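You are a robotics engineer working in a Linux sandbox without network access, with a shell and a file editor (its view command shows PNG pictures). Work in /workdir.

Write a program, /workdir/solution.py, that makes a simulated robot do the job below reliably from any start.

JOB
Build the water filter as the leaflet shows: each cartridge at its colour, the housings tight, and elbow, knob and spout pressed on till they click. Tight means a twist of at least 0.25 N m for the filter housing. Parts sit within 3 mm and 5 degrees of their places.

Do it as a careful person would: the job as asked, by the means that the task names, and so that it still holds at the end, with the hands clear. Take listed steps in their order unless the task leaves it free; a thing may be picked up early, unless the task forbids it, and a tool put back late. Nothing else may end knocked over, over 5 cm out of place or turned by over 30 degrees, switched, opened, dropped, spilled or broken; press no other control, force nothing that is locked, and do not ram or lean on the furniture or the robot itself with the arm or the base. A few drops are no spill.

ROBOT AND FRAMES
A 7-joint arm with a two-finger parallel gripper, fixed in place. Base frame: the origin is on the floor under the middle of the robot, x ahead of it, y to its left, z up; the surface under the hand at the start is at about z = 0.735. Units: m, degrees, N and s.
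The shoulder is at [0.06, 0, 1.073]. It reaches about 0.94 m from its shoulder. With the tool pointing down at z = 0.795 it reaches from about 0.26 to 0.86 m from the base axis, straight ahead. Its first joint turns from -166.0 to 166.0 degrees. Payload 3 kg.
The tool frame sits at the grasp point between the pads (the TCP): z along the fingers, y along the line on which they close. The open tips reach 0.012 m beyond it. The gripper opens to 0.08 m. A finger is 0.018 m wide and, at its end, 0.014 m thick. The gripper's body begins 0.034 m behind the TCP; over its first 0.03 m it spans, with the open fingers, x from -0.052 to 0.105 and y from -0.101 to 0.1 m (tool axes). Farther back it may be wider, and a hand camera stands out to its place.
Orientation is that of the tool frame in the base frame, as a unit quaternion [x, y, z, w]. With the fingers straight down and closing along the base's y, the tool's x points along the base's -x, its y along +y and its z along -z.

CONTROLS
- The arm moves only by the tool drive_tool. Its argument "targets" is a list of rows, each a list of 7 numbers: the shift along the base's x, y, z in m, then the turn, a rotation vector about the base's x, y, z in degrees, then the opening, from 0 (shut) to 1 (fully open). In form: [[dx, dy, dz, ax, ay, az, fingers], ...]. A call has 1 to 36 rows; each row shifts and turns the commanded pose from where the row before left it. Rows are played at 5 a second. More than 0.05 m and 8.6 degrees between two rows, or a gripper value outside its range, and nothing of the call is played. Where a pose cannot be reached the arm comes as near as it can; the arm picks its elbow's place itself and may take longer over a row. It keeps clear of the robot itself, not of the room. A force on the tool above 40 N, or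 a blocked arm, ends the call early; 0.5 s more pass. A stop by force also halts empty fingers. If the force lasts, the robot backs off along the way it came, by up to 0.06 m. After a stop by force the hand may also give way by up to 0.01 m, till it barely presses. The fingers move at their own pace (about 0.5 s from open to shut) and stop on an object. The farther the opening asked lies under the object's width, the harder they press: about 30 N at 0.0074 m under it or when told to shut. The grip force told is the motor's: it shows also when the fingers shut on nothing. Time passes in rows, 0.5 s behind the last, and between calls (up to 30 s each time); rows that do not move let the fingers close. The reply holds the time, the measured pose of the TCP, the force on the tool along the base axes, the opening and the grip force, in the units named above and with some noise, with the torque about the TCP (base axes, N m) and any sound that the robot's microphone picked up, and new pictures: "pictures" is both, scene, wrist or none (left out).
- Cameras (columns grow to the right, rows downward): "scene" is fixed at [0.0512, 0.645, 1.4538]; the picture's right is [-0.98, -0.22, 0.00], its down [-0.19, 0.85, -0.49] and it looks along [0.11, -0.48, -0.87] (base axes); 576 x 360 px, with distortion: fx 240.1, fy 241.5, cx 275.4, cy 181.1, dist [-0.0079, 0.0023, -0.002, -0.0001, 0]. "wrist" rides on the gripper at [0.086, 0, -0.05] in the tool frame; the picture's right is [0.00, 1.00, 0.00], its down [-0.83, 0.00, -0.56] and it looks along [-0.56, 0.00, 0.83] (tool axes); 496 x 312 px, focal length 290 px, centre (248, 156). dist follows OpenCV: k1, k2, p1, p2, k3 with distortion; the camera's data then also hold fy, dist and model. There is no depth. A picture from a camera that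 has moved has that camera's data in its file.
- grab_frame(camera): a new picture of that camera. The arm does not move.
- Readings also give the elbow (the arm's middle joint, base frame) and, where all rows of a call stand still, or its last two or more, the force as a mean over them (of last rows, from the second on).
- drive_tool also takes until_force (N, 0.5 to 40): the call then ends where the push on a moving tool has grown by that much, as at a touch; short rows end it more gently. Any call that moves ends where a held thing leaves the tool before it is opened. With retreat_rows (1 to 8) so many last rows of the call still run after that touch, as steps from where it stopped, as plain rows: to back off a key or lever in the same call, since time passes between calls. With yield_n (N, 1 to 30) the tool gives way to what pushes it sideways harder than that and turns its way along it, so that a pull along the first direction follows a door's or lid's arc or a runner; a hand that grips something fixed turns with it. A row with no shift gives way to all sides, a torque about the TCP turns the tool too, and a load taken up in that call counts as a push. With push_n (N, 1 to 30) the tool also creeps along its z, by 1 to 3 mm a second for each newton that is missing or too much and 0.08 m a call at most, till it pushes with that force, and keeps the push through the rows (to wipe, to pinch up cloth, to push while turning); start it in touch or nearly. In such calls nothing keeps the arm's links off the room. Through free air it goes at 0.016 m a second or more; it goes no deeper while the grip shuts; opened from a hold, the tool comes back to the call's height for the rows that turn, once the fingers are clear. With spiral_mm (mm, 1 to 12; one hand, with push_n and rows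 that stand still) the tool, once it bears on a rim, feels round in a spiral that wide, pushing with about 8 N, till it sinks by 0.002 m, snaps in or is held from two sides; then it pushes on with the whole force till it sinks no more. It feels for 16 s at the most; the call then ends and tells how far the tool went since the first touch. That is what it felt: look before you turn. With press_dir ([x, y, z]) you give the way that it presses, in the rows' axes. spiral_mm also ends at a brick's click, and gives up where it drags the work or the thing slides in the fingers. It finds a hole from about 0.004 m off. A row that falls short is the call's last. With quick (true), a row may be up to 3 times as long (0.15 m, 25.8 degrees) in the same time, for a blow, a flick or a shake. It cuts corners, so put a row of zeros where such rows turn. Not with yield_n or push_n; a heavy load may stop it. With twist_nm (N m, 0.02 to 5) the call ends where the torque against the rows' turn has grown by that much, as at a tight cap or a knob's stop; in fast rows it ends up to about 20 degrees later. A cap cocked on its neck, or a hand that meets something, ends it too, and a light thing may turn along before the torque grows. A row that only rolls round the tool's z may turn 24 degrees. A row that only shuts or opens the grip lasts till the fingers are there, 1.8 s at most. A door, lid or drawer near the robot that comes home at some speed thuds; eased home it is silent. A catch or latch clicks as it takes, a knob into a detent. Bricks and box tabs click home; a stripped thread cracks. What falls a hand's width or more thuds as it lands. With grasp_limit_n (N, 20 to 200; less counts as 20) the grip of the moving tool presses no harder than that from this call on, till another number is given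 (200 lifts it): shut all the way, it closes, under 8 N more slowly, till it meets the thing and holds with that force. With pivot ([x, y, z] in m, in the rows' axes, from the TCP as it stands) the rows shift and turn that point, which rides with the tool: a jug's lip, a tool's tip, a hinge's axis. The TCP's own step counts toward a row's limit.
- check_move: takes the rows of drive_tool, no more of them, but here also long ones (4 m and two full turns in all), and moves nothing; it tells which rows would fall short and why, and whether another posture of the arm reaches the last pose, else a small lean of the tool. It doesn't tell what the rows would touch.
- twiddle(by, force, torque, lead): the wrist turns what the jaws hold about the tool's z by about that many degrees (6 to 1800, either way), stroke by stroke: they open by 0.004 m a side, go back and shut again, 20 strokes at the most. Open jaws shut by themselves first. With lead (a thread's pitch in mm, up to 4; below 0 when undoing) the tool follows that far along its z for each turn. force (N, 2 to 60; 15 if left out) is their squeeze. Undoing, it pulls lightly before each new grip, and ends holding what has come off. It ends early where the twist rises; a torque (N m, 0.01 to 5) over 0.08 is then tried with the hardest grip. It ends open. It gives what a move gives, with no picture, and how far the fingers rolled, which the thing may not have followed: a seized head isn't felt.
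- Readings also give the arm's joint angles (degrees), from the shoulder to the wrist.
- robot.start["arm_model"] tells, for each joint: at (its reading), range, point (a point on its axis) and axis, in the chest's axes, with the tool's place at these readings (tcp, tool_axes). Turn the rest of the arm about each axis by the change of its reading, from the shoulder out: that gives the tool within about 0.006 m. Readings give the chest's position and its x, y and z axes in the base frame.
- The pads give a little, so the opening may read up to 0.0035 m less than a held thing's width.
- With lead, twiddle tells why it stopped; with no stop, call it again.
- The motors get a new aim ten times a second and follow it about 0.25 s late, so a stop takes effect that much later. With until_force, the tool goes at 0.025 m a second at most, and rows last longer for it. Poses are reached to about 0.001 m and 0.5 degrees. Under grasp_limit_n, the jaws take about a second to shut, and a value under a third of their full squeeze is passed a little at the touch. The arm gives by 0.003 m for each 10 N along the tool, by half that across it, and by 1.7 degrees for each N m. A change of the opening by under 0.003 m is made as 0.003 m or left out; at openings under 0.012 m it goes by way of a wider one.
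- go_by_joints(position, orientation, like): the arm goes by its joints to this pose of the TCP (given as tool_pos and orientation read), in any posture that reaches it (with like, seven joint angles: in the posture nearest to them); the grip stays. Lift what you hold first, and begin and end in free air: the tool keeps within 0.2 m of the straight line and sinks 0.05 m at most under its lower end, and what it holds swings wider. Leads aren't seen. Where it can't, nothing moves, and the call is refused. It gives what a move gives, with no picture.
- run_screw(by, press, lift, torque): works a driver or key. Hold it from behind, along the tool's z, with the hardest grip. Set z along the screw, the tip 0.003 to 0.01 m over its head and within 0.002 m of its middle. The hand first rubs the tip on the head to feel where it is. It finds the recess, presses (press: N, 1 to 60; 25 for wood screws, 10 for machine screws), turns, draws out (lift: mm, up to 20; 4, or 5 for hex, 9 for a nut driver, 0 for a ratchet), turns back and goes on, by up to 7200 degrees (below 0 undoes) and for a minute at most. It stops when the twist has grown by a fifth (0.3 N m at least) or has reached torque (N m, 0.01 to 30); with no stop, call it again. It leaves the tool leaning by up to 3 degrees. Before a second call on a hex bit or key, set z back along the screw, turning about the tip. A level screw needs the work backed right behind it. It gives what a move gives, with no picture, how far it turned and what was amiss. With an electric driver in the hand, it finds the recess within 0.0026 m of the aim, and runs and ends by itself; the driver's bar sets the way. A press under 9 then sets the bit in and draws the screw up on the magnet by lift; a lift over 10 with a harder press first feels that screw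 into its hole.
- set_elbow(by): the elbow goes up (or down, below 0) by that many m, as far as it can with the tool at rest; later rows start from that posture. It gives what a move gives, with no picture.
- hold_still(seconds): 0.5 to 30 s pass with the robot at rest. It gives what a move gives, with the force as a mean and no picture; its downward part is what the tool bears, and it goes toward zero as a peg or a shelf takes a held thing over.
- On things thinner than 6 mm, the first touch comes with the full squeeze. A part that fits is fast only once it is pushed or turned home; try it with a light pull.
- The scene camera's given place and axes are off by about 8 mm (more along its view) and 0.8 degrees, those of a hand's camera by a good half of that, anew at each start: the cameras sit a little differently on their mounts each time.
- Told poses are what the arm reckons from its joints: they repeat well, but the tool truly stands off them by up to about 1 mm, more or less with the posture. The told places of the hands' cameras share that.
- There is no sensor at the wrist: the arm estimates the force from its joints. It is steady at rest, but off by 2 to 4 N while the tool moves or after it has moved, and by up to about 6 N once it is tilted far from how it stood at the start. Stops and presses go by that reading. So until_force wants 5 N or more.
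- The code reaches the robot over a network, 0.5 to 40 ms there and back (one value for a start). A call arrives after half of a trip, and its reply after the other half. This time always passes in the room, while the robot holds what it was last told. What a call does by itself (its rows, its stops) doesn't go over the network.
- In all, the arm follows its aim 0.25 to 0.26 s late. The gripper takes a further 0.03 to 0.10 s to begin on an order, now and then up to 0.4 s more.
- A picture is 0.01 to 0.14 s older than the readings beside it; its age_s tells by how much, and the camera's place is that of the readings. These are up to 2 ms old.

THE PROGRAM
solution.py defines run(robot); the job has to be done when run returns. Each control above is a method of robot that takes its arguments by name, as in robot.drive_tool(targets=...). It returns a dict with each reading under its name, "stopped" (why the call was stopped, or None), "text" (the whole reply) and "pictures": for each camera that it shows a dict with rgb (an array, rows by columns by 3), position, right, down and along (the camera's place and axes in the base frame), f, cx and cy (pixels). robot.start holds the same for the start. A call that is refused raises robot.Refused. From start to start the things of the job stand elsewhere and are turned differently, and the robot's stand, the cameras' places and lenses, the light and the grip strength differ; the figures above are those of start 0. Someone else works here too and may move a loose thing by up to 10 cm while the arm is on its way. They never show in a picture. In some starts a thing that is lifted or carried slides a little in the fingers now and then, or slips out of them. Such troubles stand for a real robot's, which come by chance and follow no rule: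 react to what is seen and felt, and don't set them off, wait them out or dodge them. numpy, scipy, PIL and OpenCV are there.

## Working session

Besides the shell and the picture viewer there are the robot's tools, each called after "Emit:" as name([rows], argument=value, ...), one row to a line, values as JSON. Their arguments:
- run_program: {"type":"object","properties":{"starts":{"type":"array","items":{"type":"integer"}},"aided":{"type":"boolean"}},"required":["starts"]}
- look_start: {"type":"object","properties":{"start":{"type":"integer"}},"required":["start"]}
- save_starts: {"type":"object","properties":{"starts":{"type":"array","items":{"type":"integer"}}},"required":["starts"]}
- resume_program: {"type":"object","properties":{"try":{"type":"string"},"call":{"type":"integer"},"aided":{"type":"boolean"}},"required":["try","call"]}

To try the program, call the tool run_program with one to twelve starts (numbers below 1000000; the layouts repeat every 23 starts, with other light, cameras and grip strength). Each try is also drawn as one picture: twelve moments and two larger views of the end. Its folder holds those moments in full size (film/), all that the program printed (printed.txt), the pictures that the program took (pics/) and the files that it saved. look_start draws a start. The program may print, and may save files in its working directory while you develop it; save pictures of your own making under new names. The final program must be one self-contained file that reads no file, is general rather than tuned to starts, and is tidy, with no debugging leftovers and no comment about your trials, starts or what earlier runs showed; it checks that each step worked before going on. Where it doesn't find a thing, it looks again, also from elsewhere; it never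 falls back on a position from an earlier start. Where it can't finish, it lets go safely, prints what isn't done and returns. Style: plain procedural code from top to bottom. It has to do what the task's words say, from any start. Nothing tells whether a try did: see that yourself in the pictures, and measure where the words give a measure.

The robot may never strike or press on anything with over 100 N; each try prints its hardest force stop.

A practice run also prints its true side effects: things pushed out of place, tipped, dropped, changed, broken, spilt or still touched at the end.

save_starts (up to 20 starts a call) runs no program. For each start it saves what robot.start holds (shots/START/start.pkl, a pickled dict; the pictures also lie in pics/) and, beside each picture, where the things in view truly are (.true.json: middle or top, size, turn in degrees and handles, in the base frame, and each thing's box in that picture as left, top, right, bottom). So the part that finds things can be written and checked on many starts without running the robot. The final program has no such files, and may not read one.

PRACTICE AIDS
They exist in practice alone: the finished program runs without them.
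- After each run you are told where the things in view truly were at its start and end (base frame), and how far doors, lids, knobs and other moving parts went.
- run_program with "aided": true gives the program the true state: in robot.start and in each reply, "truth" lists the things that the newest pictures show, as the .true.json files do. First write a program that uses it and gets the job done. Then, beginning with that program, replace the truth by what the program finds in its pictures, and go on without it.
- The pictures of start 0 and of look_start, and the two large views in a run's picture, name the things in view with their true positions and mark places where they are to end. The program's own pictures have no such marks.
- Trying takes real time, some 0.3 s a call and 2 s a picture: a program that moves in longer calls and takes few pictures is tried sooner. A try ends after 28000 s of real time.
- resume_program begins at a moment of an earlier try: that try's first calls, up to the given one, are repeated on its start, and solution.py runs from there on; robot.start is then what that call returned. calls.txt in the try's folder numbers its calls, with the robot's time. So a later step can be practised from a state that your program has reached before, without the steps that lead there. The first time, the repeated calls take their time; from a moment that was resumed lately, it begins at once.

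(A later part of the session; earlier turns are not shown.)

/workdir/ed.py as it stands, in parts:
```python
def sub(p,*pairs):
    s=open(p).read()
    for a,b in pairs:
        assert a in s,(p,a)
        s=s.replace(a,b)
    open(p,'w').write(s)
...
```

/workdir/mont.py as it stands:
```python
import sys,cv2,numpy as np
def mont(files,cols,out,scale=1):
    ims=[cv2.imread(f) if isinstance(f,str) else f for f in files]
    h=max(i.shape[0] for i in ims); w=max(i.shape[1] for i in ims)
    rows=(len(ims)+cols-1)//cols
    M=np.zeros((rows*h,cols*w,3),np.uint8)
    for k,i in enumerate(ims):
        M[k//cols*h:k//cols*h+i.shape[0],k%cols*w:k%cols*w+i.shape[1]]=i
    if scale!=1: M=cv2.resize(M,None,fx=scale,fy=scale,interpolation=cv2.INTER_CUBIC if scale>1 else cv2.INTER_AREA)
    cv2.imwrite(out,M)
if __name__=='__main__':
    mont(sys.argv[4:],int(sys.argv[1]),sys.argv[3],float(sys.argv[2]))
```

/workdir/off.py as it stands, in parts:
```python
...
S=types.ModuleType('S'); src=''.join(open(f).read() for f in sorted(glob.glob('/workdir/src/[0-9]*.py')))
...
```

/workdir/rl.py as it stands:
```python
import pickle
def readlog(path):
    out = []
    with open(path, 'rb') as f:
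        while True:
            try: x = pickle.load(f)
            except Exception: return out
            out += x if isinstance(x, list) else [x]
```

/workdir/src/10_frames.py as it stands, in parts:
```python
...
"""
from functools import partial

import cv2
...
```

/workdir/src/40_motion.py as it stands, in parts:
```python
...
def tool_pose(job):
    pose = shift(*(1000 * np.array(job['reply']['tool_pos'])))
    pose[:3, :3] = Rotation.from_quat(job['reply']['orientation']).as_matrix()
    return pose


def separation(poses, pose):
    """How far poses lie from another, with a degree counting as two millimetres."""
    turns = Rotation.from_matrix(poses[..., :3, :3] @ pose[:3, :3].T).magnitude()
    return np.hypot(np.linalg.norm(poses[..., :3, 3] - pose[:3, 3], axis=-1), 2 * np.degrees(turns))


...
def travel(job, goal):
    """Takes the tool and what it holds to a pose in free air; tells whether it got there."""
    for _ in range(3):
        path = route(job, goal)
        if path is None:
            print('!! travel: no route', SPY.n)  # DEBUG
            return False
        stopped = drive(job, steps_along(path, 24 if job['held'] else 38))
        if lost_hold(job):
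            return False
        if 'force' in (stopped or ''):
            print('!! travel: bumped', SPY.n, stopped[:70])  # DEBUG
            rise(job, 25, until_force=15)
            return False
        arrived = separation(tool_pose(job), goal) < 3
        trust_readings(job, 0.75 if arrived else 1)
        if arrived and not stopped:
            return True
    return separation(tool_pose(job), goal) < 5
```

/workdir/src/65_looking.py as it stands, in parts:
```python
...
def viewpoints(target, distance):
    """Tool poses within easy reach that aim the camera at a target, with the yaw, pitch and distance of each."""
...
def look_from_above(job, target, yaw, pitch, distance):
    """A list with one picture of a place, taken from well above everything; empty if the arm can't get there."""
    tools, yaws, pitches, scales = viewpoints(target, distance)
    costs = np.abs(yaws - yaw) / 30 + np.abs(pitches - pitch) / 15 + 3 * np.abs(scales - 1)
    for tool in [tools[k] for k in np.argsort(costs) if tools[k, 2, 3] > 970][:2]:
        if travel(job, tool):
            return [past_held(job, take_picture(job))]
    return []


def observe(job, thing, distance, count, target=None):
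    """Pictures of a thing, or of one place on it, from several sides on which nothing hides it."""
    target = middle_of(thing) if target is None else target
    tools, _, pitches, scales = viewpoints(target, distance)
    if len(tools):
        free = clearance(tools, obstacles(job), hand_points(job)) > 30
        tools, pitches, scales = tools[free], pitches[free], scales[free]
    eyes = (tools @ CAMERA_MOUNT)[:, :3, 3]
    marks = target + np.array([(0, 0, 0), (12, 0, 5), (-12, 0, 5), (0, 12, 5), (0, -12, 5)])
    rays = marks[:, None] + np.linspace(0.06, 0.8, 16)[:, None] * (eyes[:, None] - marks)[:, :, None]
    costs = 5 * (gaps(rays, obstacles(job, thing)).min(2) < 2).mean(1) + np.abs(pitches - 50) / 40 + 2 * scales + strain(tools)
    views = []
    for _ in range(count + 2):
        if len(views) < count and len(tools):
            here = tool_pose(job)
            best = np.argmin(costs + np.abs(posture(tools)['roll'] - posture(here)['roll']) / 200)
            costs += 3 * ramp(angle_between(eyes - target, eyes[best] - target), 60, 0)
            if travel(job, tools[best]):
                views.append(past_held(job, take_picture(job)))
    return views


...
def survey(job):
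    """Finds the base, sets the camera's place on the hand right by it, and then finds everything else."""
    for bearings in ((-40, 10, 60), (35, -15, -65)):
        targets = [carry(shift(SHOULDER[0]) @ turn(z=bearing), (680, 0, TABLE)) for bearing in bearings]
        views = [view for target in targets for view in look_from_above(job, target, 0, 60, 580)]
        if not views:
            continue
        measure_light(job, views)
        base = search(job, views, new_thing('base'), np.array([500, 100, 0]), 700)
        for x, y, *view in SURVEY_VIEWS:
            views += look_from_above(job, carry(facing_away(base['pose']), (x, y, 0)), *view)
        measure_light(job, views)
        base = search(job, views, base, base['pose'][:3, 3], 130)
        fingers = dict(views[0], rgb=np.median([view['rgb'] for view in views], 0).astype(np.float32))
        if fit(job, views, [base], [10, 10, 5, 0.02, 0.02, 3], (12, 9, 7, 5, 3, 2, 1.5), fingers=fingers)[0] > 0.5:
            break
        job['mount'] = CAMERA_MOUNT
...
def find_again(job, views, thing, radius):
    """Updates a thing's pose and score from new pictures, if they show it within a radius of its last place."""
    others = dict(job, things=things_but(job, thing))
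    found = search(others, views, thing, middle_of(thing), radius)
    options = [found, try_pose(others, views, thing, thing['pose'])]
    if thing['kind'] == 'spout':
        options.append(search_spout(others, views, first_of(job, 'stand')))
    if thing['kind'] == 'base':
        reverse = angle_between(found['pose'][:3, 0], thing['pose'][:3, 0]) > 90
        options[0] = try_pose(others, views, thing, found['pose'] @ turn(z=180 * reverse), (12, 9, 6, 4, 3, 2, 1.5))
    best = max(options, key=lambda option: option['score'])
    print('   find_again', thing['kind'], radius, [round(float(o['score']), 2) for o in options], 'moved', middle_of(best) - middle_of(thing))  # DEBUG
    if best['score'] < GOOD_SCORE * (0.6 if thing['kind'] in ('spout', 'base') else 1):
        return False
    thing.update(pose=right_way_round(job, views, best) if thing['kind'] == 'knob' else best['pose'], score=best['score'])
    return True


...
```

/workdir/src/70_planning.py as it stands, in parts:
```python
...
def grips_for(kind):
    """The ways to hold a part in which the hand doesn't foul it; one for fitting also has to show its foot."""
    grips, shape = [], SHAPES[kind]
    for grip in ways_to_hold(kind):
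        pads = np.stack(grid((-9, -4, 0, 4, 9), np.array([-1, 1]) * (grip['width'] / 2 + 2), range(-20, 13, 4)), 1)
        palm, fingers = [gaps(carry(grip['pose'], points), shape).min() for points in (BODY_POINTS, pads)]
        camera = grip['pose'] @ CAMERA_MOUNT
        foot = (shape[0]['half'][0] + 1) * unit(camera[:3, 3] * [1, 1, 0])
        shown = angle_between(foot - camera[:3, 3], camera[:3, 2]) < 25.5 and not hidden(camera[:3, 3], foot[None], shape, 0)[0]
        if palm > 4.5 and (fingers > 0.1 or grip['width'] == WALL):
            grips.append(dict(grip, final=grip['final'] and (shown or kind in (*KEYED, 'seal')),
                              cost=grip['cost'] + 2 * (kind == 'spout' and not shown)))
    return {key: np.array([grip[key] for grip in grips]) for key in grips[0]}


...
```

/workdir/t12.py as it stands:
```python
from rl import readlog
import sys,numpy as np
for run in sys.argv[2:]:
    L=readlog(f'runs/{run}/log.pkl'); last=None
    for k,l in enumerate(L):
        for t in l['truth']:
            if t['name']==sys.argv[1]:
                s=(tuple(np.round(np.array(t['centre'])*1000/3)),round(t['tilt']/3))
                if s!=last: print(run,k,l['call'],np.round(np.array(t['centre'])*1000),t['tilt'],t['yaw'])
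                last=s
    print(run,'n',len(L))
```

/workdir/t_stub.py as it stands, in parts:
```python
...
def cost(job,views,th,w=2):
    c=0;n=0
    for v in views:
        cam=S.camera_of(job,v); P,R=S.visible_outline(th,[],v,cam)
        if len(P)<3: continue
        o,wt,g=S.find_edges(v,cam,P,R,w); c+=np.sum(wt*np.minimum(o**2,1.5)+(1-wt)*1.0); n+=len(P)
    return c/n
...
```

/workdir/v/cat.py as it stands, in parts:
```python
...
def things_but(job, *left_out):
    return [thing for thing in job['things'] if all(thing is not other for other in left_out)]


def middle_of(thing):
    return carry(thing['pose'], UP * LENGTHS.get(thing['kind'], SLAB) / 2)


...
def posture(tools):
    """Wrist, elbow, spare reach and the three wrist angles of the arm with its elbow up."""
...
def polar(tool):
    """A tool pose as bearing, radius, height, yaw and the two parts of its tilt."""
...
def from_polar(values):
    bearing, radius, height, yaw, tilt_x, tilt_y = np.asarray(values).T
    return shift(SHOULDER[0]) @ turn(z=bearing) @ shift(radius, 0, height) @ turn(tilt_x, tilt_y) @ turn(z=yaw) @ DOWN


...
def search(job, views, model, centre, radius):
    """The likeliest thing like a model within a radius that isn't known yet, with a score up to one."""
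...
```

Emit:
resume_program(try="035_start31", call=202, aided=true)

```text
start 31: the program ran to its end; ended at 440 s after 6 calls; force stops 0; side effects: none; picture: runs/036_start31/film.png
truly, at the start (base frame, m): filter base middle [0.71, -0.16, 0.783], turned -90.0 degrees; housing seal middle [0.575, -0.002, 0.762], turned -90.0 degrees; sediment cartridge middle [0.593, -0.539, 0.784], turned 160.0 degrees; housing seal middle [0.575, -0.09, 0.762], turned -90.0 degrees; carbon cartridge middle [0.535, -0.417, 0.796], turned 134.0 degrees; housing seal middle [0.575, -0.178, 0.762], turned -90.0 degrees; mineral cartridge middle [0.487, -0.513, 0.784], turned 41.0 degrees; filter housing middle [0.804, 0.155, 0.774], turned 137.0 degrees; filter housing middle [0.645, 0.131, 0.774], turned 36.0 degrees; filter housing middle [0.549, 0.178, 0.774], turned -180.0 degrees; spout middle [0.712, -0.427, 0.845], turned -130.0 degrees; tap knob middle [0.57, -0.32, 0.756], turned -90.0 degrees; inlet elbow middle [0.576, -0.265, 0.763], turned 180.0 degrees
truly, at the end (base frame, m): filter base middle [0.71, -0.16, 0.783], turned -90.0 degrees; housing seal middle [0.711, -0.249, 0.784], turned -136.0 degrees; sediment cartridge middle [0.593, -0.539, 0.784], turned 160.0 degrees; housing seal middle [0.709, -0.071, 0.784], turned -92.0 degrees; carbon cartridge middle [0.71, -0.16, 0.848], turned 164.0 degrees; housing seal middle [0.71, -0.161, 0.784], turned -105.0 degrees; mineral cartridge middle [0.487, -0.513, 0.784], turned 41.0 degrees; filter housing middle [0.804, 0.155, 0.774], turned 137.0 degrees; filter housing middle [0.645, 0.131, 0.774], turned 36.0 degrees; filter housing middle [0.549, 0.178, 0.774], turned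 -180.0 degrees; spout middle [0.71, -0.425, 0.844], turned -130.0 degrees; tap knob middle [0.57, -0.32, 0.756], turned -90.0 degrees; inlet elbow middle [0.576, -0.265, 0.763], turned 180.0 degrees; seal rest middle [0.575, -0.091, 0.753], turned -90.0 degrees; walnut pastry board middle [0.67, -0.16, 0.741], turned -90.0 degrees
start 427.3 [0.6387, -0.1423, 1.0032] [0.121, 0.991, -0.006, 0.049] [-122.5, -73.5, 82.4, 112.2, 75.6, 86.5, -42.1] [0.2901, 0.209, 1.173] model [ 190.1  -32.  1370.8] None | t: 427.3 tool_pos: [0.6387, -0.1423, 1.0032] orientation: [0.121, 0.991, -0.006, 0.049] contact_force: [-1.3, -0.5, 1.1] mean force: [-1.19, -0.49, 1.1] torque:
elbow 0.1 428.6 [0.6387, -0.1423, 1.0033] [0.121, 0.991, -0.006, 0.049] [-121.1, -51.9, 92.7, 113.7, 58.4, 69.1, -36.0] [0.26, 0.172, 1.265] model [ 190.1  -32.  1370.9] None | t: 428.6 tool_pos: [0.6387, -0.1423, 1.0033] orientation: [0.121, 0.991, -0.006, 0.049] contact_force: [-0.9, -0.2, 1.7] torque: [0.05, 0.03, 0.13] gripper_widt
elbow 0.3 430.2 [0.639, -0.1424, 1.0033] [0.12, 0.992, -0.007, 0.048] [-142.3, -16.1, 126.1, 117.6, 17.4, 48.4, -11.7] [0.2072, 0.0288, 1.363] model [ 190.6  -32.  1370.6] None | t: 430.2 tool_pos: [0.639, -0.1424, 1.0033] orientation: [0.12, 0.992, -0.007, 0.048] contact_force: [-1.9, -0.1, 1.3] torque: [0.04, -0.07, 0.2] gripper_width:
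elbow 0.3 431.4 [0.6391, -0.1422, 1.0033] [0.12, 0.992, -0.006, 0.049] [-162.7, -11.4, 147.8, 118.0, 8.2, 47.0, -5.6] [0.198, -0.003, 1.3689] model [ 190.4  -32.  1370.7] None | t: 431.4 tool_pos: [0.6391, -0.1422, 1.0033] orientation: [0.12, 0.992, -0.006, 0.049] contact_force: [-2.1, -1.1, 1.3] torque: [0.21, -0.23, 0.16] gripper_widt
travelled 433.9 [0.4966, -0.1077, 1.1502] [0.121, 0.993, 0.001, 0.001] [-137.9, 30.9, 133.3, 127.0, -22.5, 76.3, 19.2] [0.0158, -0.1212, 1.3732] model [  31.6    7.  1398.3] None | t: 433.9 tool_pos: [0.4966, -0.1077, 1.1502] orientation: [0.121, 0.993, 0.001, 0.001] contact_force: [-1.1, 0.4, 0.2] torque: [0.1, -0.18, 0.13] gripper_width:
joints 438.9 [0.4967, -0.1076, 1.15] [0.119, 0.993, 0.001, 0.0] [-22.9, -19.9, 8.0, 127.8, 2.9, 72.0, -2.6] [0.0359, 0.0219, 1.3979] model [  32.     6.9 1398.3] None | t: 438.9 tool_pos: [0.4967, -0.1076, 1.15] orientation: [0.119, 0.993, 0.001, 0.0] contact_force: [-1.6, -1.8, 1.1] torque: [-0.02, -0.2, 0.12] gripper_width: 0
pause 439.6 [0.4966, -0.1077, 1.1498] [0.119, 0.993, 0.001, -0.001] [-22.9, -19.9, 8.0, 127.8, 2.9, 72.0, -2.6] [0.0359, 0.0219, 1.3979] model [  32.4    6.8 1398.4] None | t: 439.6 tool_pos: [0.4966, -0.1077, 1.1498] orientation: [0.119, 0.993, 0.001, -0.001] contact_force: [-1.6, -1.8, 1.1] mean force: [-1.56, -1.81, 1.11] torque
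[ 497.  -107.3 1150. ]
```

Emit:
resume_program(try="033_start16", call=240, aided=true)

```text
start 16: the program ran to its end; ended at 526 s after 6 calls; force stops 0; side effects: none; picture: runs/037_start16/film.png
truly, at the start (base frame, m): filter base middle [0.686, 0.459, 0.783], turned -45.0 degrees; housing seal middle [0.479, 0.476, 0.762], turned -45.0 degrees; sediment cartridge middle [0.929, 0.111, 0.751], turned 44.0 degrees; housing seal middle [0.541, 0.414, 0.762], turned -45.0 degrees; carbon cartridge middle [0.699, 0.128, 0.784], turned 31.0 degrees; housing seal middle [0.603, 0.351, 0.762], turned -45.0 degrees; mineral cartridge middle [0.808, 0.03, 0.784], turned 141.0 degrees; filter housing middle [0.523, 0.673, 0.774], turned 91.0 degrees; filter housing middle [0.456, 0.58, 0.808], turned -45.0 degrees; filter housing middle [0.34, 0.54, 0.773], turned -123.0 degrees; spout middle [0.876, 0.272, 0.845], turned -85.0 degrees; tap knob middle [0.7, 0.247, 0.756], turned -45.0 degrees; inlet elbow middle [0.693, 0.316, 0.76], turned 76.0 degrees; seal rest middle [0.541, 0.414, 0.753], turned -45.0 degrees; walnut pastry board middle [0.658, 0.431, 0.741], turned -45.0 degrees
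truly, at the end (base frame, m): filter base middle [0.686, 0.459, 0.783], turned -45.0 degrees; housing seal middle [0.75, 0.395, 0.784], turned -69.0 degrees; sediment cartridge middle [0.568, 0.114, 0.784], turned -7.0 degrees; housing seal middle [0.623, 0.523, 0.784], turned -42.0 degrees; carbon cartridge middle [0.686, 0.459, 0.848], turned 170.0 degrees; housing seal middle [0.687, 0.46, 0.784], turned -62.0 degrees; mineral cartridge middle [0.75, 0.396, 0.848], turned 130.0 degrees; filter housing middle [0.523, 0.673, 0.774], turned 91.0 degrees; filter housing middle [0.456, 0.58, 0.808], turned -45.0 degrees; filter housing middle [0.34, 0.54, 0.773], turned -122.0 degrees; spout middle [0.874, 0.272, 0.844], turned -85.0 degrees; tap knob middle [0.7, 0.247, 0.756], turned -45.0 degrees; inlet elbow middle [0.693, 0.316, 0.76], turned 76.0 degrees
start 514.0 [0.5696, 0.1051, 0.8273] [0.686, -0.526, -0.4, -0.306] [-61.1, 58.2, 57.9, 120.6, 9.9, 50.3, -120.7] [0.262, -0.2211, 1.2021] model [ 304.2  -20.9 1288.9] None | t: 514.0 tool_pos: [0.5696, 0.1051, 0.8273] orientation: [0.686, -0.526, -0.4, -0.306] contact_force: [-1.0, 2.4, 2.8] mean force: [-1.0, 2.02, 2.81] torque: [-
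elbow 0.1 515.9 [0.57, 0.1049, 0.8275] [0.686, -0.526, -0.4, -0.306] [-14.7, 34.5, 10.5, 116.7, 53.7, 69.8, -148.5] [0.3011, -0.0479, 1.288] model [ 304.3  -21.  1288.8] None | t: 515.9 tool_pos: [0.57, 0.1049, 0.8275] orientation: [0.686, -0.526, -0.4, -0.306] contact_force: [0.5, 1.4, 1.7] torque: [-0.09, 0.05, 0.04] gripper_width: 0
elbow 0.3 516.7 [0.5699, 0.1047, 0.8272] [0.685, -0.526, -0.4, -0.306] [-14.8, 34.5, 10.5, 116.6, 53.6, 69.8, -148.5] [0.302, -0.0481, 1.287] model [ 304.4  -21.2 1288.6] None | t: 516.7 tool_pos: [0.5699, 0.1047, 0.8272] orientation: [0.685, -0.526, -0.4, -0.306] contact_force: [0.7, 1.0, 1.7] torque: [-0.07, 0.04, 0.04] gripper_width:
elbow 0.3 517.6 [0.5699, 0.1047, 0.8272] [0.685, -0.526, -0.4, -0.306] [-14.8, 34.5, 10.5, 116.6, 53.6, 69.8, -148.5] [0.302, -0.0481, 1.287] model [ 304.4  -21.2 1288.6] None | t: 517.6 tool_pos: [0.5699, 0.1047, 0.8272] orientation: [0.685, -0.526, -0.4, -0.306] contact_force: [0.7, 0.8, 1.8] torque: [-0.07, 0.04, 0.03] gripper_width:
travelled 523.7 [0.5014, 0.0904, 1.1501] [-0.1, 0.995, 0.0, -0.001] [-20.5, -22.4, 27.9, 127.4, 10.7, 72.9, -9.0] [0.0241, 0.055, 1.3931] model [  32.9   -5.5 1398.4] None | t: 523.7 tool_pos: [0.5014, 0.0904, 1.1501] orientation: [-0.1, 0.995, 0.0, -0.001] contact_force: [1.2, 3.1, -1.0] torque: [-0.25, 0.05, 0.03] gripper_width: 0
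joints 525.6 [0.5007, 0.0909, 1.1498] [-0.1, 0.995, -0.002, 0.0] [19.1, -19.8, -6.5, 127.9, -2.5, 71.8, 2.3] [0.0352, -0.0189, 1.398] model [  32.1   -5.8 1398.4] None | t: 525.6 tool_pos: [0.5007, 0.0909, 1.1498] orientation: [-0.1, 0.995, -0.002, 0.0] contact_force: [-0.8, 1.7, -0.3] torque: [-0.28, -0.22, 0.15] gripper_width:
pause 526.3 [0.5006, 0.091, 1.15] [-0.1, 0.995, -0.002, 0.0] [19.0, -19.8, -6.4, 127.9, -2.5, 71.8, 2.2] [0.0352, -0.0189, 1.398] model [  32.    -5.8 1398.3] None | t: 526.3 tool_pos: [0.5006, 0.091, 1.15] orientation: [-0.1, 0.995, -0.002, 0.0] contact_force: [-0.8, 1.9, -0.3] mean force: [-0.77, 1.84, -0.32] torque: [-0.3
[ 500.8   90.5 1150. ]
```

```bash
cd /workdir && awk '/^\[343 p/,/^\[435 p/' runs/035_start34/out.txt | cut -c1-220; sed -n '343,372p' runs/035_start34/trace.txt | cut -c1-230; python3 - <<'E'
from rl import readlog
import numpy as np
L=readlog('runs/035_start34/log.pkl')
for k in list(range(96,112))+[125,139]:
    print(k,L[k]['call'],[(np.round(np.array(t['centre'])*1000).astype(int).tolist(),t['tilt']) for t in L[k]['truth'] if t['name']=='filter housing'])
E
```

```text
[343 p101] ('housing', 0.0, 0) at [368. 629. 775.] up-0.03 err [-0.83  0.35  1.32] yaw -165.4 tilt 92/92 w52 cost 5.0 tilt 90 h 75 yaw 0 stop [270. 495. 735.] up 1.00
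   still_there 0.62 0.21 [-2.16 -0.47 -0.  ]
   gripped 51.9 25.5
   lower 35.4 [-0.16  0.36] [-2.3, -1.2, -1.2] 
   measure_grip [0. 0.] gain -0.0 [0. 0. 0.] [0. 0. 0.] ERR [-22.3  15.6  -5. ] tilt 0/25
   lower 7.5 [-0.06 -0.11] [-1.5, 1.9, -3.6] 
   lower 0.8 [0.04 0.56] [-1.3, 0.9, -0.7] stopped in row 6: the force on the tool changed by as much as was asked; the commanded pose now lies on the row's line, as far along as the tool got
   [call 360 heard thud]
   [call 361 heard thud]
   find_again housing 60 [0.01, 0.0] moved [49.69 20.8  -0.78]
   find_again housing 220 [0.02, 0.0] moved [208.34 -27.56  23.21]
   find_again housing 60 [0.0, -0.0] moved [ 50.38 -21.46  -0.79]
   find_again housing 700 [0.16, 0.0] moved [-68.55 503.28 -42.37]
   find_again housing 60 [0.0, 0.0] moved [49.39 25.85 -0.8 ]
   find_again housing 900 [0.15, 0.0] moved [-119.02  448.87  -39.35]
   find_again housing 60 [0.01, 0.0] moved [ 41.46 -11.41  -0.78]
   find_again housing 60 [0.46, 0.44] moved [-0.17 -0.51  1.45]
[435 p140] ('housing', 0.0, 0) at [423. 774. 770.] up0.10 err [ 0.19 -0.41  1.65] yaw -175.9 tilt 84/85 w52 cost 7.6 tilt 80 h 76 yaw 0 stop [567. 114. 735.] up 1.00
343 1r d[0. 0. 0.] a[0. 0. 0.] o64 {'pictures': 'wrist'} -> p[405.2 671.6 909. ] q[  40   61   42   58  -35   78 -153] f[-0.1, 0.4, 3.2] w64.4 g0.1  
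344 1r d[0. 0. 0.] a[0. 0. 0.] o74  -> p[405.2 671.6 909. ] q[  40   61   42   58  -35   78 -153] f[-0.1, 0.4, 3.2] w74.5 g0.0  
345 36r d[-50.9 -44.7  -0. ] a[   1.4  -13.  -211.1] o74  -> p[354.2 626.9 909.4] q[57 35 10 93 -9 52 53] f[-0.9, 0.5, 0.2] w74.5 g0.0  
346 3r d[ -0.8  -0.8 -72.5] a[ 0.2 -0.1 -3.6] o74  -> p[353.  626.3 836.5] q[ 58  42   8  94 -10  45  57] f[0.7, 2.0, -0.2] w74.5 g0.2  
347 1r d[0. 0. 0.] a[0. 0. 0.] o74 {'pictures': 'wrist'} -> p[353.  626.1 836.7] q[ 58  42   8  94 -10  45  57] f[0.6, 2.0, -0.3] w74.5 g0.0  
348 16r d[  0.4  -0.2 -61.5] a[ 0.2  0.  -0. ] o74 {'until_force': 7.0} -> p[353.  626.5 776. ] q[ 59  48   7  92 -11  39  58] f[-0.5, 0.3, 0.4] w74.5 g0.0  
349 1r d[0. 0. 0.] a[0. 0. 0.] o53  -> p[353.1 626.5 776.1] q[ 59  48   7  92 -11  39  58] f[-0.2, -0.1, 0.5] w53.6 g0.0  
350 1r d[0. 0. 0.] a[0. 0. 0.] o0  -> p[353.1 626.6 775.9] q[ 59  48   7  92 -11  39  58] f[-0.4, 0.3, 0.4] w51.9 g25.5  
351 4r d[ 0.  0. 32.] a[0. 0. 0.] o0 {'until_force': 9} -> p[353.2 626.5 808.3] q[ 59  45   8  93 -10  42  58] f[-1.6, 2.5, 0.2] w51.9 g25.3  
352 28r d[ -84.6 -130.3   47.7] a[-121.3  -19.4   81.1] o0  -> p[268.7 495.7 855.8] q[ 88  52   1  93 -60 110 -30] f[-1.7, 0.7, -3.3] w50.5 g25.0  
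353 1r d[0. 0. 0.] a[0. 0. 0.] o0 {'pictures': 'wrist'} -> p[268.7 495.8 855.8] q[ 88  52   1  93 -60 110 -29] f[-1.7, 0.7, -3.3] w50.5 g25.1  
354 3r d[  0.    0.3 -10.3] a[ 0.  -0.1  0. ] o0 {'until_force': 7.0} -> p[268.9 496.4 845.8] q[ 88  54   1  92 -60 109 -29] f[-2.3, -1.2, -1.2] w50.5 g25.0  
355 1r d[0. 0. 0.] a[0. 0. 0.] o0 {'pictures': 'wrist'} -> p[268.9 496.3 845.4] q[ 88  54   1  92 -60 109 -29] f[-2.4, -0.8, -1.6] w50.5 g24.7  
356 1r d[-0.1 -0.1 -0.2] a[-0.  -0.1  0. ] o0 {'until_force': 7.0} -> p[268.6 496.3 845.3] q[ 88  54   1  92 -60 110 -29] f[-2.6, -0.4, -2.3] w50.5 g25.0  
357 6r d[  0.1  -0.1 -27. ] a[ 0.  0. -0.] o0 {'until_force': 7.0} -> p[268.5 496.1 817.9] q[ 88  58   1  89 -60 109 -28] f[-1.5, 1.9, -3.6] w50.5 g24.8  
358 19r d[  0.1  -0.  -37.8] a[0.1 0.1 0. ] o0 {'until_force': 7.0} -> p[268.5 496.8 811.2] q[ 88  59   1  88 -59 109 -28] f[-1.3, 0.9, -0.7] w41.0 g0.0 stopped in row 6: the force on the tool changed by as much as was aske 
359 1r d[0. 0. 0.] a[0. 0. 0.] o74  -> p[268.6 496.2 811.1] q[ 88  59   1  88 -59 109 -28] f[-1.5, -0.5, -0.7] w73.7 g0.0  
360 7r d[ 0.   0.  72.7] a[0. 0. 0.] o74  -> p[268.1 496.4 884. ] q[ 88  49   1  95 -60 111 -31] f[-3.1, 1.7, -2.5] w73.7 g0.1  thud
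361 19r d[  5.  -32.6  54.8] a[ 74.1  51.  -31.2] o74  -> p[273.7 464.2 939.4] q[ 60   6   6 131  -4  46 -28] f[0.6, -0.2, -0.5] w73.7 g0.1  thud
362 1r d[0. 0. 0.] a[0. 0. 0.] o74 {'pictures': 'wrist'} -> p[273.7 464.1 939.2] q[ 60   6   6 131  -4  46 -28] f[0.6, -0.2, -0.5] w73.7 g0.1  
363 19r d[ 59.2  57.8 -13.8] a[  8.6  18.  104. ] o74  -> p[332.9 521.5 925. ] q[  46   22   15  111    1   56 -142] f[1.5, 1.8, 0.6] w73.7 g0.1  
364 1r d[0. 0. 0.] a[0. 0. 0.] o74 {'pictures': 'wrist'} -> p[332.9 521.5 925.2] q[  46   22   15  111    1   56 -142] f[1.5, 1.8, 0.6] w73.7 g0.1  
365 34r d[-120.   -32.6    5.8] a[  -1.6  -23.  -193.8] o74  -> p[212.7 488.5 930.8] q[ 71   5   2 136  -9  37  73] f[-0.5, 1.5, 0.1] w73.7 g0.0  
366 1r d[0. 0. 0.] a[0. 0. 0.] o74 {'pictures': 'wrist'} -> p[212.7 488.7 930.8] q[ 71   5   2 136  -9  37  73] f[-0.5, 1.5, 0.1] w73.7 g0.0  
367 8r d[-47.4  -5.5 142.7] a[-1.8 14.8 -0. ] o74  -> p[ 165.8  483.4 1073.7] q[ 78  -7  -3 126   9  65  64] f[-0.1, 1.4, 0.4] w73.7 g0.0  
368 1r d[0. 0. 0.] a[0. 0. 0.] o74 {'pictures': 'wrist'} -> p[ 165.7  483.4 1073.7] q[ 78  -7  -3 126   9  65  64] f[-0.1, 1.4, 0.3] w73.7 g0.0  
369 12r d[ 63.  -83.9  -0.1] a[-1.  -0.7 59.9] o74  -> p[ 228.5  399.8 1073.2] q[ 76 -14  -8 132  -2  71   2] f[0.0, 1.7, 1.0] w73.7 g0.1  
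370 1r d[0. 0. 0.] a[0. 0. 0.] o74 {'pictures': 'wrist'} -> p[ 228.4  400.  1073.4] q[ 76 -14  -8 132  -2  71   2] f[0.1, 1.6, 1.1] w73.7 g0.1  
371 12r d[104.2  12.7   0.3] a[ 0.1 -1.  60.1] o74  -> p[ 332.7  411.8 1073.9] q[ 78  -8 -18 126 -12  66 -61] f[1.2, 2.8, 1.1] w73.7 g0.1  
372 1r d[0. 0. 0.] a[0. 0. 0.] o74 {'pictures': 'wrist'} -> p[ 332.6  411.9 1073.5] q[ 78  -8 -18 126 -12  66 -62] f[0.6, 2.8, 0.3] w73.7 g0.0  
96 335 [([423, 774, 768], 85), ([644, 553, 848], 0), ([368, 629, 774], 92)]
97 337 [([423, 774, 768], 85), ([644, 553, 848], 0), ([368, 629, 774], 92)]
98 339 [([423, 774, 768], 85), ([644, 553, 848], 0), ([368, 629, 774], 92)]
99 341 [([423, 774, 768], 85), ([644, 553, 848], 0), ([368, 629, 774], 92)]
100 343 [([423, 774, 768], 85), ([644, 553, 848], 0), ([368, 629, 774], 92)]
101 347 [([423, 774, 768], 85), ([644, 553, 848], 0), ([368, 629, 774], 92)]
102 353 [([423, 774, 768], 85), ([644, 553, 848], 0), ([292, 480, 846], 25)]
103 355 [([423, 774, 768], 85), ([644, 553, 848], 0), ([292, 480, 836], 25)]
104 362 [([423, 774, 768], 85), ([644, 553, 848], 0), ([420, -256, 28], 91)]
105 364 [([423, 774, 768], 85), ([644, 553, 848], 0), ([420, -256, 28], 91)]
106 366 [([423, 774, 768], 85), ([644, 553, 848], 0), ([420, -256, 28], 91)]
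107 368 [([423, 774, 768], 85), ([644, 553, 848], 0), ([420, -256, 28], 91)]
108 370 [([423, 774, 768], 85), ([644, 553, 848], 0), ([420, -256, 28], 91)]
109 372 [([423, 774, 768], 85), ([644, 553, 848], 0), ([420, -256, 28], 91)]
110 374 [([423, 774, 768], 85), ([644, 553, 848], 0), ([420, -256, 28], 91)]
111 376 [([423, 774, 768], 85), ([644, 553, 848], 0), ([420, -256, 28], 91)]
125 407 [([423, 774, 768], 85), ([644, 553, 848], 0), ([420, -256, 28], 91)]
139 435 [([423, 774, 768], 85), ([644, 553, 848], 0), ([420, -256, 28], 91)]
```

```bash
cd /workdir && cat > t24.py <<'E'
import re,sys,glob
for run in sys.argv[2:]:
    txt=open(run+'/out.txt').read().splitlines(); cur=None
    for l in txt:
        m=re.match(r"\[(\d+) p(\d+)\] \('(\w+)'.*?up(\S+) .*?(w\d+ cost.*)",l)
        if m: cur=m
        elif l.startswith('   measure_grip') and cur and cur[3] in sys.argv[1].split(',') and 'stop' in cur[5]:
            e=re.search(r'ERR (\[.*?\]) tilt (\d+)/(\d+)',l)
            if e: print(run[5:],cur[1],cur[3],cur[4],re.search(r'tilt \S+ h \S+',cur[5])[0],'found',re.search(r'\[.*?\]',l)[0],e[1],e[2],e[3], '<<<<' if abs(int(e[2])-int(e[3]))>4 else '')
E
python3 t24.py housing runs/03[345]_* | awk '{print}' | cut -c1-120 | sort -k6,6 -k8,8 | awk '{k=$6" "$8; n[k]++; if($NF=="<<<<"){b[k]++; print}} END{for(k in n) print k,n[k],b[k]+0}'; python3 t24.py sediment,carbon,mineral runs/03[345]_* | cut -c1-120
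```

```text
035_start34 343 housing -0.03 tilt 90 h 75 found [0. 0.] [-22.3  15.6  -5. ] 0 25 <<<<
035_start43 272 housing -0.01 tilt 90 h 75 found [0. 0.] [ 1.1 -8.6 43.5] 1 9 <<<<
80 76 2 0
80 59 3 0
60 94 1 0
-100 57 1 0
-120 11 1 0
-110 9 1 0
90 75 26 2
50 95 1 0
-60 94 4 0
70 94 1 0
-50 95 15 0
120 11 2 0
-90 58 1 0
-70 94 4 0
80 93 1 0
034_start10 200 carbon 0.00 tilt -60 h 81 found [0.88 0.86] [-0.2  0.2 -0.3] 0 180 <<<<
034_start12 211 carbon -0.00 tilt 90 h 64 found [0.94 0.94] [ 0.5 -0.9  0.6] 0 1 
034_start18 208 sediment -0.00 tilt 55 h 93 found [0.76 0.67] [ 0.  -0.6  0.7] 0 0 
034_start19 280 mineral 0.00 tilt -90 h 49 found [0.61 0.71] [0.5 0.6 0.7] 90 90 
034_start19 327 sediment 1.00 tilt -50 h 82 found [0.9  0.87] [-0.2  1.5 -0.3] 1 1 
034_start22 255 sediment -0.00 tilt -60 h 81 found [0.89 0.87] [-0.2 -0.   0.4] 1 0 
034_start7 283 carbon -0.00 tilt 70 h 80 found [1. 1.] [ 0.  -0.1  0.4] 0 179 <<<<
```

```bash
cd /workdir && cat see.py | head -20; python3 see.py 035_start34 2 1.3 102 103 && python3 t24.py housing runs/033_* | cut -c1-110 | head -30
```

```text
# see.py RUN cols scale idx...  (pictures by log index, rotated so fingers are on top)
import sys,pickle,cv2,numpy as np
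from mont import mont
from rl import readlog
L=readlog('runs/'+sys.argv[1]+'/log.pkl'); ims=[]
for k in map(int,sys.argv[4:]):
    im=np.ascontiguousarray(np.asarray(L[k]['pictures']['wrist']['rgb'])[:,:,::-1]); cv2.putText(im,f"{k} c{L[k]['call']}",(5,15),0,.5,(0,0,255),1); ims.append(im)
mont(ims,int(sys.argv[2]),'v/a.png',float(sys.argv[3]))
```

View /workdir/v/a.png

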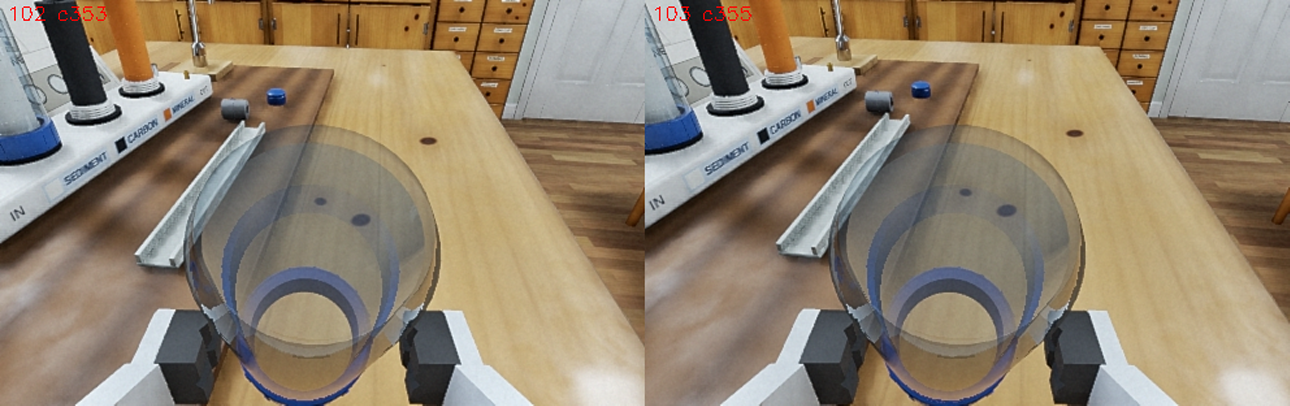

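```bash
cd /workdir && cat > e1.py <<'E'
from ed import *
sub('src/40_motion.py',
("""    return separation(tool_pose(job), goal) < 5

""","""    return separation(tool_pose(job), goal) < 5


def straighten_arm(job):
    \"\"\"Brings the elbow back over the shoulder; left alone, it wanders sideways till the first joint runs out of travel.\"\"\"
    if posture(job['aim'])['elbow'][2] - 1000 * job['reply']['elbow'][2] > 15:
        job['reply'] = job['robot'].set_elbow(by=0.3)
    bearing = float(np.clip(polar(job['aim'])[0], -50, 50))
    high = from_polar([bearing, 440, 1150, 0, 0, 0])
    if abs(job['reply']['joint angles'][2]) > 50 and not job['held'] and travel(job, high):
        print('   straighten', SPY.n, job['reply']['joint angles'])  # DEBUG
        with suppress(job['robot'].Refused):
            job['reply'] = job['robot'].go_by_joints(
                position=list(high[:3, 3] / 1000), orientation=list(Rotation.from_matrix(high[:3, :3]).as_quat()),
                like=[bearing, -20, 0, 128, 0, 72, 0])
            job['aim'] = tool_pose(job)

"""))
sub('src/10_frames.py',("from functools import partial\n","from contextlib import suppress\nfrom functools import partial\n"))
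sub('src/65_looking.py',
("""    tools, yaws, pitches, scales = viewpoints(target, distance)
""","""    straighten_arm(job)
    tools, yaws, pitches, scales = viewpoints(target, distance)
"""),
("""    target = middle_of(thing) if target is None else target
""","""    straighten_arm(job)
    target = middle_of(thing) if target is None else target
"""),
("""    others = dict(job, things=things_but(job, thing))
    found = search(others""","""    if not views:
        return False
    others = dict(job, things=things_but(job, thing))
    found = search(others"""))
sub('src/70_planning.py',("cost=grip['cost'] + 2 * (kind == 'spout' and not shown)","cost=grip['cost'] + {'spout': 2, 'housing': 3}.get(kind, 0) * (not shown)"))
E
PYTHONPATH=. python3 e1.py; cat off.py | head -30; python3 - <<'E'
from off import *
g=S.grips_for('housing')
for p,c,f in zip(g['pose'],g['cost'],g['final']):
    if abs(p[0,3])<1e-6 or True: print(round(np.degrees(np.arctan2(p[2,0],-p[2,2]))),round(p[2,3]),round(c,1),int(f),end=' | ')
E
for s in 24 26 27 37 41; do echo == $s; awk '/^\[.*spout/{f=1} f' runs/035_start$s/out.txt | grep -v '^   \(lower\|gripped\|base_seen\|stub\|measure\|still\)' | cut -c1-170 | head -14; python3 t12.py spout 035_start$s | tail -4; done
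```

```text
from rl import readlog
import glob,pickle,os,types,numpy as np,cv2,time
np.set_printoptions(precision=2,suppress=True,linewidth=200)
S=types.ModuleType('S'); src=''.join(open(f).read() for f in sorted(glob.glob('/workdir/src/[0-9]*.py')))
open('/workdir/v/cat.py','w').write(src); exec(compile(src,'/workdir/v/cat.py','exec'),S.__dict__)
SURV=sorted(glob.glob('/workdir/runs/01[56]_*'),key=lambda r:int(r.split('start')[1]))
def load(run):
    L=readlog(run+'/log.pkl')
    V=[]
    for l in L:
        v=S.read_picture(dict(l,gripper_width=l['width'])); v['log']=l; V.append(v)
    return V
def truths(V):
    T={}
    for v in V:
        for t in v['log']['truth']: T[(t['name'],tuple(t['centre']) if 'housing' in t['name'] else 0)]=t
    return list(T.values())
def job_of(run,V):
    f=run+'/mount.npy'; job={}
    if os.path.exists(f): job['mount']=np.load(f)
    else: S.calibrate(job,V[:12])
    return job

KIND={'filter base':'base','housing seal':'seal','sediment cartridge':'sediment','carbon cartridge':'carbon','mineral cartridge':'mineral','filter housing':'housing','spout':'spout','tap knob':'knob','inlet elbow':'elbow','seal rest':'rest','walnut pastry board':'board','spout stand':'stand'}
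MID={'base':(0,0,36),'seal':(0,0,3),'sediment':(0,0,49),'carbon':(0,0,49),'mineral':(0,0,49),'housing':(0,0,61),'spout':(0,-31,85.5),'knob':(0,0,9.5),'elbow':(-5.5,0,16),'rest':(0,0,6),'board':(0,0,-6),'stand':(0,0,15)}
def true_thing(t):
    k=KIND[t['name']]; R=S.turn(z=t['yaw'])@(S.turn(y=t['tilt']) if k!='spout' else S.turn(x=t['tilt']))
    return S.new_thing(k,S.shift(*np.array(t['centre'])*1000)@R@S.shift(*-np.array(MID[k])))
def true_things(V): return [true_thing(t) for t in truths(V) if t['name'] in KIND]
def centre(th): return S.carry(th['pose'],MID[th['kind']])
-25 103 3.0 0 | -20 103 0.0 1 | -15 103 0.0 1 | -10 103 0.0 1 | -5 103 0.0 1 | 0 103 0.0 1 | 5 103 0.0 1 | 10 103 0.0 1 | 15 103 0.0 1 | 20 103 0.0 1 | 25 103 0.0 1 | -100 91 4.1 0 | -90 92 3.6 0 | -90 92 4.1 0 | -80 92 3.6 0 | -80 93 4.1 0 | -70 94 4.1 0 | -60 94 4.1 0 | -50 95 4.1 0 | -30 96 4.1 0 | 30 96 1.1 0 | 50 95 4.1 0 | 60 94 4.1 0 | 70 94 4.1 0 | 80 92 3.6 0 | 80 93 4.1 0 | 90 92 3.6 0 | 90 92 4.1 0 | 100 91 4.1 0 | -100 32 4.1 0 | -90 33 3.6 0 | -90 33 4.1 0 | -80 34 1.1 0 | 80 34 4.1 0 | 90 33 3.6 0 | 90 33 4.1 0 | 100 32 4.1 0 | -140 11 1.0 0 | -140 7 1.5 0 | -130 11 1.0 0 | -130 8 1.5 0 | -120 11 4.0 0 | -120 8 4.5 0 | -110 9 4.5 0 | -100 11 4.0 0 | -100 10 4.5 0 | 100 11 4.0 0 | 100 10 4.5 0 | 110 9 4.5 0 | 120 11 4.0 0 | 120 8 4.5 0 | 130 11 4.0 0 | 130 8 4.5 0 | 140 11 4.0 0 | 140 7 4.5 0 | -100 74 0.5 0 | -90 75 0.0 0 | -90 75 0.5 0 | -80 76 0.5 0 | 80 76 3.5 0 | 90 75 3.0 0 | 90 75 3.5 0 | 100 74 3.5 0 | -100 57 3.5 0 | -90 58 0.0 0 | -90 58 0.5 0 | -80 59 0.5 0 | 80 59 3.5 0 | 90 58 3.0 0 | 90 58 3.5 0 | 100 57 3.5 0 | == 24
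[856 p233] ('spout', 157, 24) at [865. 296. 847.] up1.00 err [-0.74 -0.54  0.88] yaw 0.2 tilt 6/6 w10 cost 0.7 tilt -20 h 165 yaw 90 direct
   [call 865 drive_tool stopped: FORCED in row 5: the held thing left the tool; the commanded pose is now the measured one] [0.7734, 0.3438, 0.9854] [-6.7, 49.0, 44.1, 77
!! line_up: not got there spout 865
!! insert failed spout 865
!! dropped spout 865
   find_again base 60 [0.06, 0.37] moved [-0.4  -0.26  0.  ]
   find_again spout 60 [0.18, 0.01, 0.03] moved [-23.05 -59.92 -40.11]
   find_again spout 60 [0.11, 0.06, 0.02] moved [-8.01  2.44  8.1 ]
   find_again stand 130 [0.55, 0.7] moved [0.   0.48 0.  ]
   find_again spout 700 [0.13, 0.07, 0.03] moved [-29.76  54.24  61.32]
   find_again spout 60 [0.12, 0.08, 0.03] moved [-13.31  11.97 -34.95]
   find_again stand 130 [0.48, 0.63] moved [ 0.28 -0.29  0.  ]
   find_again spout 900 [0.15, 0.08, 0.03] moved [  18.29 -745.8    -7.04]
   find_again spout 60 [0.09, 0.08, 0.03] moved [-11.59   4.43  14.96]
035_start24 191 723 [852. 268. 844.] 6 -29.0
035_start24 228 848 [851. 269. 844.] 6 -29.0
035_start24 234 869 [754. 286. 771.] 61 -40.0
035_start24 n 366
== 26
[741 p211] ('spout', 157, 24) at [ 715. -411.  847.] up0.99 err [ 0.46 -0.18  0.45] yaw 0.5 tilt 6/6 w10 cost 0.4 tilt -10 h 165 yaw 90 direct
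   [call 750 drive_tool stopped: FORCED in row 5: the held thing left the tool; the commanded pose is now the measured one] [0.6857, -0.3248, 0.9802] [96.3, -63.4, -101.2
!! line_up: not got there spout 750
!! insert failed spout 750
!! dropped spout 750
   find_again base 60 [0.02, 0.35] moved [ 0.17  0.23 -0.  ]
   find_again spout 60 [0.09, 0.01, 0.02] moved [-45.85  14.03   9.4 ]
   find_again stand 130 [0.54, 0.66] moved [-0.32 -2.06  0.  ]
   find_again spout 220 [0.33, 0.01, 0.02] moved [-78.5   11.05 -68.04]
   find_again spout 60 [0.31, 0.33, 0.02] moved [-0.59  0.05 -1.19]
[778 p224] ('spout', 157, 24) at [ 643. -308.  763.] up-0.14 err [0.39 0.72 0.32] yaw 2.9 tilt 98/98 w10 cost 14.9 tilt 90 h 55 yaw 0 stop [ 724. -408.  760.] up 1.00
   find_again spout 60 [0.08, 0.01, 0.02] moved [ 22.28  55.47 -19.56]
   find_again stand 130 [0.27, 0.54] moved [-1.14 -2.04  0.  ]
   find_again spout 220 [0.18, 0.01, 0.04] moved [ 85.68  66.63 -92.89]
035_start26 225 787 [ 704. -384.  885.] 0 -141.0
035_start26 226 789 [ 704. -384.  875.] 0 -141.0
035_start26 227 798 [ 816. -327.  777.] 96 -106.0
035_start26 n 245
== 27
[828 p230] ('spout', 157, 24) at [905. 198. 846.] up0.99 err [ 0.89 -0.14 -0.48] yaw 2.1 tilt 6/6 w10 cost 0.8 tilt -20 h 165 yaw 90 direct
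   [call 837 drive_tool stopped: FORCED in row 3: the held thing left the tool; the commanded pose is now the measured one] [0.835, 0.2177, 0.9695] [13.7, 43.7, 0.2, 74.4
!! line_up: not got there spout 837
!! insert failed spout 837
!! dropped spout 837
   find_again base 60 [0.04, 0.32] moved [-0.01 -0.08  0.  ]
   find_again spout 60 [0.05, 0.0, 0.02] moved [-59.59  -0.46 -73.48]
   find_again stand 130 [0.51, 0.66] moved [-0.31 -0.18  0.  ]
   find_again spout 220 [0.31, 0.0, 0.02] moved [-92.46 -37.83 -73.64]
   find_again spout 60 [0.23, 0.24, 0.03] moved [-0.87  0.01 -0.25]
[866 p243] ('spout', 157, 24) at [768. 209. 758.] up-0.03 err [-0.51  0.3   0.16] yaw 50.9 tilt 92/93 w10 cost 15.6 tilt 60 h 111 yaw 0 stop [911. 205. 760.] up 1.00
   [call 882 heard thud]
   find_again spout 60 [0.03, 0.01, 0.02] moved [ 42.4   10.39 -71.81]
   find_again stand 130 [0.13, 0.69] moved [-0.04 -0.57  0.  ]
035_start27 244 875 [883. 218. 885.] 2 -114.0
035_start27 245 877 [883. 219. 875.] 1 -114.0
035_start27 246 883 [922. 330. 752.] 97 40.0
035_start27 n 318
== 37
[721 p191] ('spout', 157, 24) at [947. 152. 847.] up0.99 err [-0.23  0.21  0.16] yaw 0.0 tilt 6/6 w10 cost 2.1 tilt -25 h 165 yaw 90 direct
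   [call 730 drive_tool stopped: FORCED in row 4: the held thing left the tool; the commanded pose is now the measured one] [0.8664, 0.1835, 0.979] [-139.3, -60.6, 125.5,
!! line_up: not got there spout 730
!! insert failed spout 730
!! dropped spout 730
   find_again base 60 [0.37, 0.37] moved [-0.09 -0.08 -0.  ]
   find_again spout 60 [0.07, 0.01, 0.05] moved [-48.86  -9.38 -73.55]
   find_again stand 130 [0.54, 0.7] moved [-0.32 -0.48  0.  ]
   find_again spout 220 [0.29, 0.01, 0.04] moved [-69.04 -28.09 -43.58]
   find_again spout 60 [0.24, 0.41, 0.07] moved [-0.16 -0.29 -0.01]
[758 p204] ('spout', 157, 24) at [823. 183. 788.] up0.17 err [-0.47  0.45  1.31] yaw 0.0 tilt 80/80 NO PLAN
!! push spout 758 [775.69 211.04 800.98] [752.4  124.11 800.98]
   find_again base 60 [0.35, 0.35] moved [ 0.05 -0.02 -0.  ]
   find_again spout 60 [0.11, 0.01, 0.02] moved [22.95 58.26  4.34]
035_start37 149 587 [928. 128. 844.] 6 -40.0
035_start37 192 734 [816. 159. 769.] 80 -87.0
035_start37 204 766 [830. 138. 756.] 93 -151.0
035_start37 n 225
== 41
[919 p299] ('spout', 157, 24) at [837. 268. 847.] up0.99 err [-0.18  0.42  0.49] yaw 0.0 tilt 6/6 w10 cost 4.0 tilt -0 h 163 yaw 90 direct
   [call 928 drive_tool stopped: FORCED in row 11: the held thing left the tool; the commanded pose is now the measured one] [0.7266, 0.4211, 0.9692] [17.0, 55.6, 28.5, 5
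!! line_up: not got there spout 928
!! insert failed spout 928
!! dropped spout 928
   find_again base 60 [0.03, 0.27] moved [ 0.1  -0.03  0.  ]
   find_again spout 60 [0.15, 0.02, 0.03] moved [ 34.59 -57.1  -27.6 ]
   find_again stand 130 [0.52, 0.66] moved [ 2.14 -2.45 -0.  ]
   find_again spout 220 [0.18, 0.02, 0.05] moved [ 37.65 -52.41 -41.8 ]
   find_again spout 60 [0.15, 0.18, 0.03] moved [-1.93  1.38  2.44]
[956 p312] ('spout', 157, 24) at [748. 392. 793.] up0.57 err [ 0.74 16.69 -1.9 ] yaw 7.8 tilt 55/61 w10 cost 5.3 tilt -25 h 163 yaw -90 direct
   find_again base 60 [0.31, 0.31] moved [-0.3  -0.04  0.  ]
   find_again spout 60 [0.19, 0.17, 0.02] moved [  6.63 -14.01  13.47]
[973 p319] ('spout', 157, 24) at [755. 378. 806.] up0.38 err [-4.13  1.7   6.69] yaw 1.4 tilt 67/61 ROUGH w30 cost 5.1 tilt -52 h 85 yaw -90 stop [504.  24. 762.] up 0.38
035_start41 322 990 [844. 275. 898.] 7 166.0
035_start41 323 992 [845. 276. 888.] 7 166.0
035_start41 324 998 [746. 323. 774.] 94 -1.0
035_start41 n 345
```

```bash
cd /workdir && python3 t24.py housing runs/03[45]_* | cut -c1-110 | sort -k6,6n | awk '{print $1,$2,$6,$8,$10,$11,$12,$13,$14,$15,$16,$17}' | awk '{k=$3; n[k]++; if(n[k]<=4) print}'
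```

```text
034_start19 554 -120 11 [0.9 0.93] [-0.5 0.3 1.3] 90 91 
035_start23 449 -110 9 [0.82 0.82] [-0.6 -1.5 1.7] 90 91 
035_start28 445 -100 57 [0.76 0.97] [-0.7 -0.3 -1.1] 90 90 
035_start24 345 -90 58 [0.55 0.82] [ 0.8 0.7 -0.6] 91 90
034_start10 495 -70 94 [0.49 0.68] [-0.2 -0.2 0.9] 0 3 
034_start5 592 -70 94 [0.83 0.81] [-0.3 -0.5 0.3] 0 0 
034_start6 304 -70 94 [0.59 0.7 ] [-1.3 0.4 1.2] 1 1
034_start7 381 -70 94 [0.59 0.65] [-0.8 -0.3 1.2] 1 1 
034_start7 474 -60 94 [0.55 0.77] [-0.5 -0. 0.6] 1 0 
035_start26 518 -60 94 [0.78 0.83] [ 0.2 -0.4 0.3] 0 1
035_start37 433 -60 94 [0.72 0.78] [-0. -0.4 1.8] 1 1 
035_start43 488 -60 94 [0.82 0.82] [0.7 0.3 0.8] 0 1 
034_start14 663 -50 95 [0.81 0.78] [ 0.6 -0.1 0.2] 0 0
034_start19 576 -50 95 [0.8 0.8] [0. 0.4 1.3] 0 1 
034_start19 658 -50 95 [0.86 0.88] [0.8 0.4 0.1] 0 0 
034_start20 791 -50 95 [0.93 0.93] [-0. 0.7 0.5] 0 0 
034_start10 387 50 95 [0. 0.] [0.9 0.3 1.6] 0 1 
035_start25 433 60 94 [0. 0.] [0.7 0.9 1.6] 0 0 
035_start24 461 70 94 [0. 0.] [-0.6 0.1 1.9] 0 1 
034_start0 338 80 59 [0. 0.] [-0.7 0.5 0.6] 0 0 
034_start12 578 80 93 [0. 0.] [-0.8 1. 0.5] 0 1 
034_start19 389 80 59 [0. 0.] [1.4 0.1 0.5] 0 1 
034_start22 381 80 76 [0. 0.] [ 1.5 -1. 0.1] 0 1
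034_start0 446 90 75 [0. 0.] [-0.9 0.4 0.3] 0 1 
034_start12 364 90 75 [0. 0.] [ 0.4 -1.8 0. ] 0
034_start12 470 90 75 [0. 0.] [ 0.8 -0.3 0.7] 0 1
034_start18 542 90 75 [0. 0.] [ 0.2 -1. 45.4] 0 1
034_start6 497 120 11 [0.91 0.87] [-0.9 -0.6 0.1] 91 91 
034_start7 567 120 11 [0.87 0.7 ] [-0. -0.6 0.8] 90 90
```

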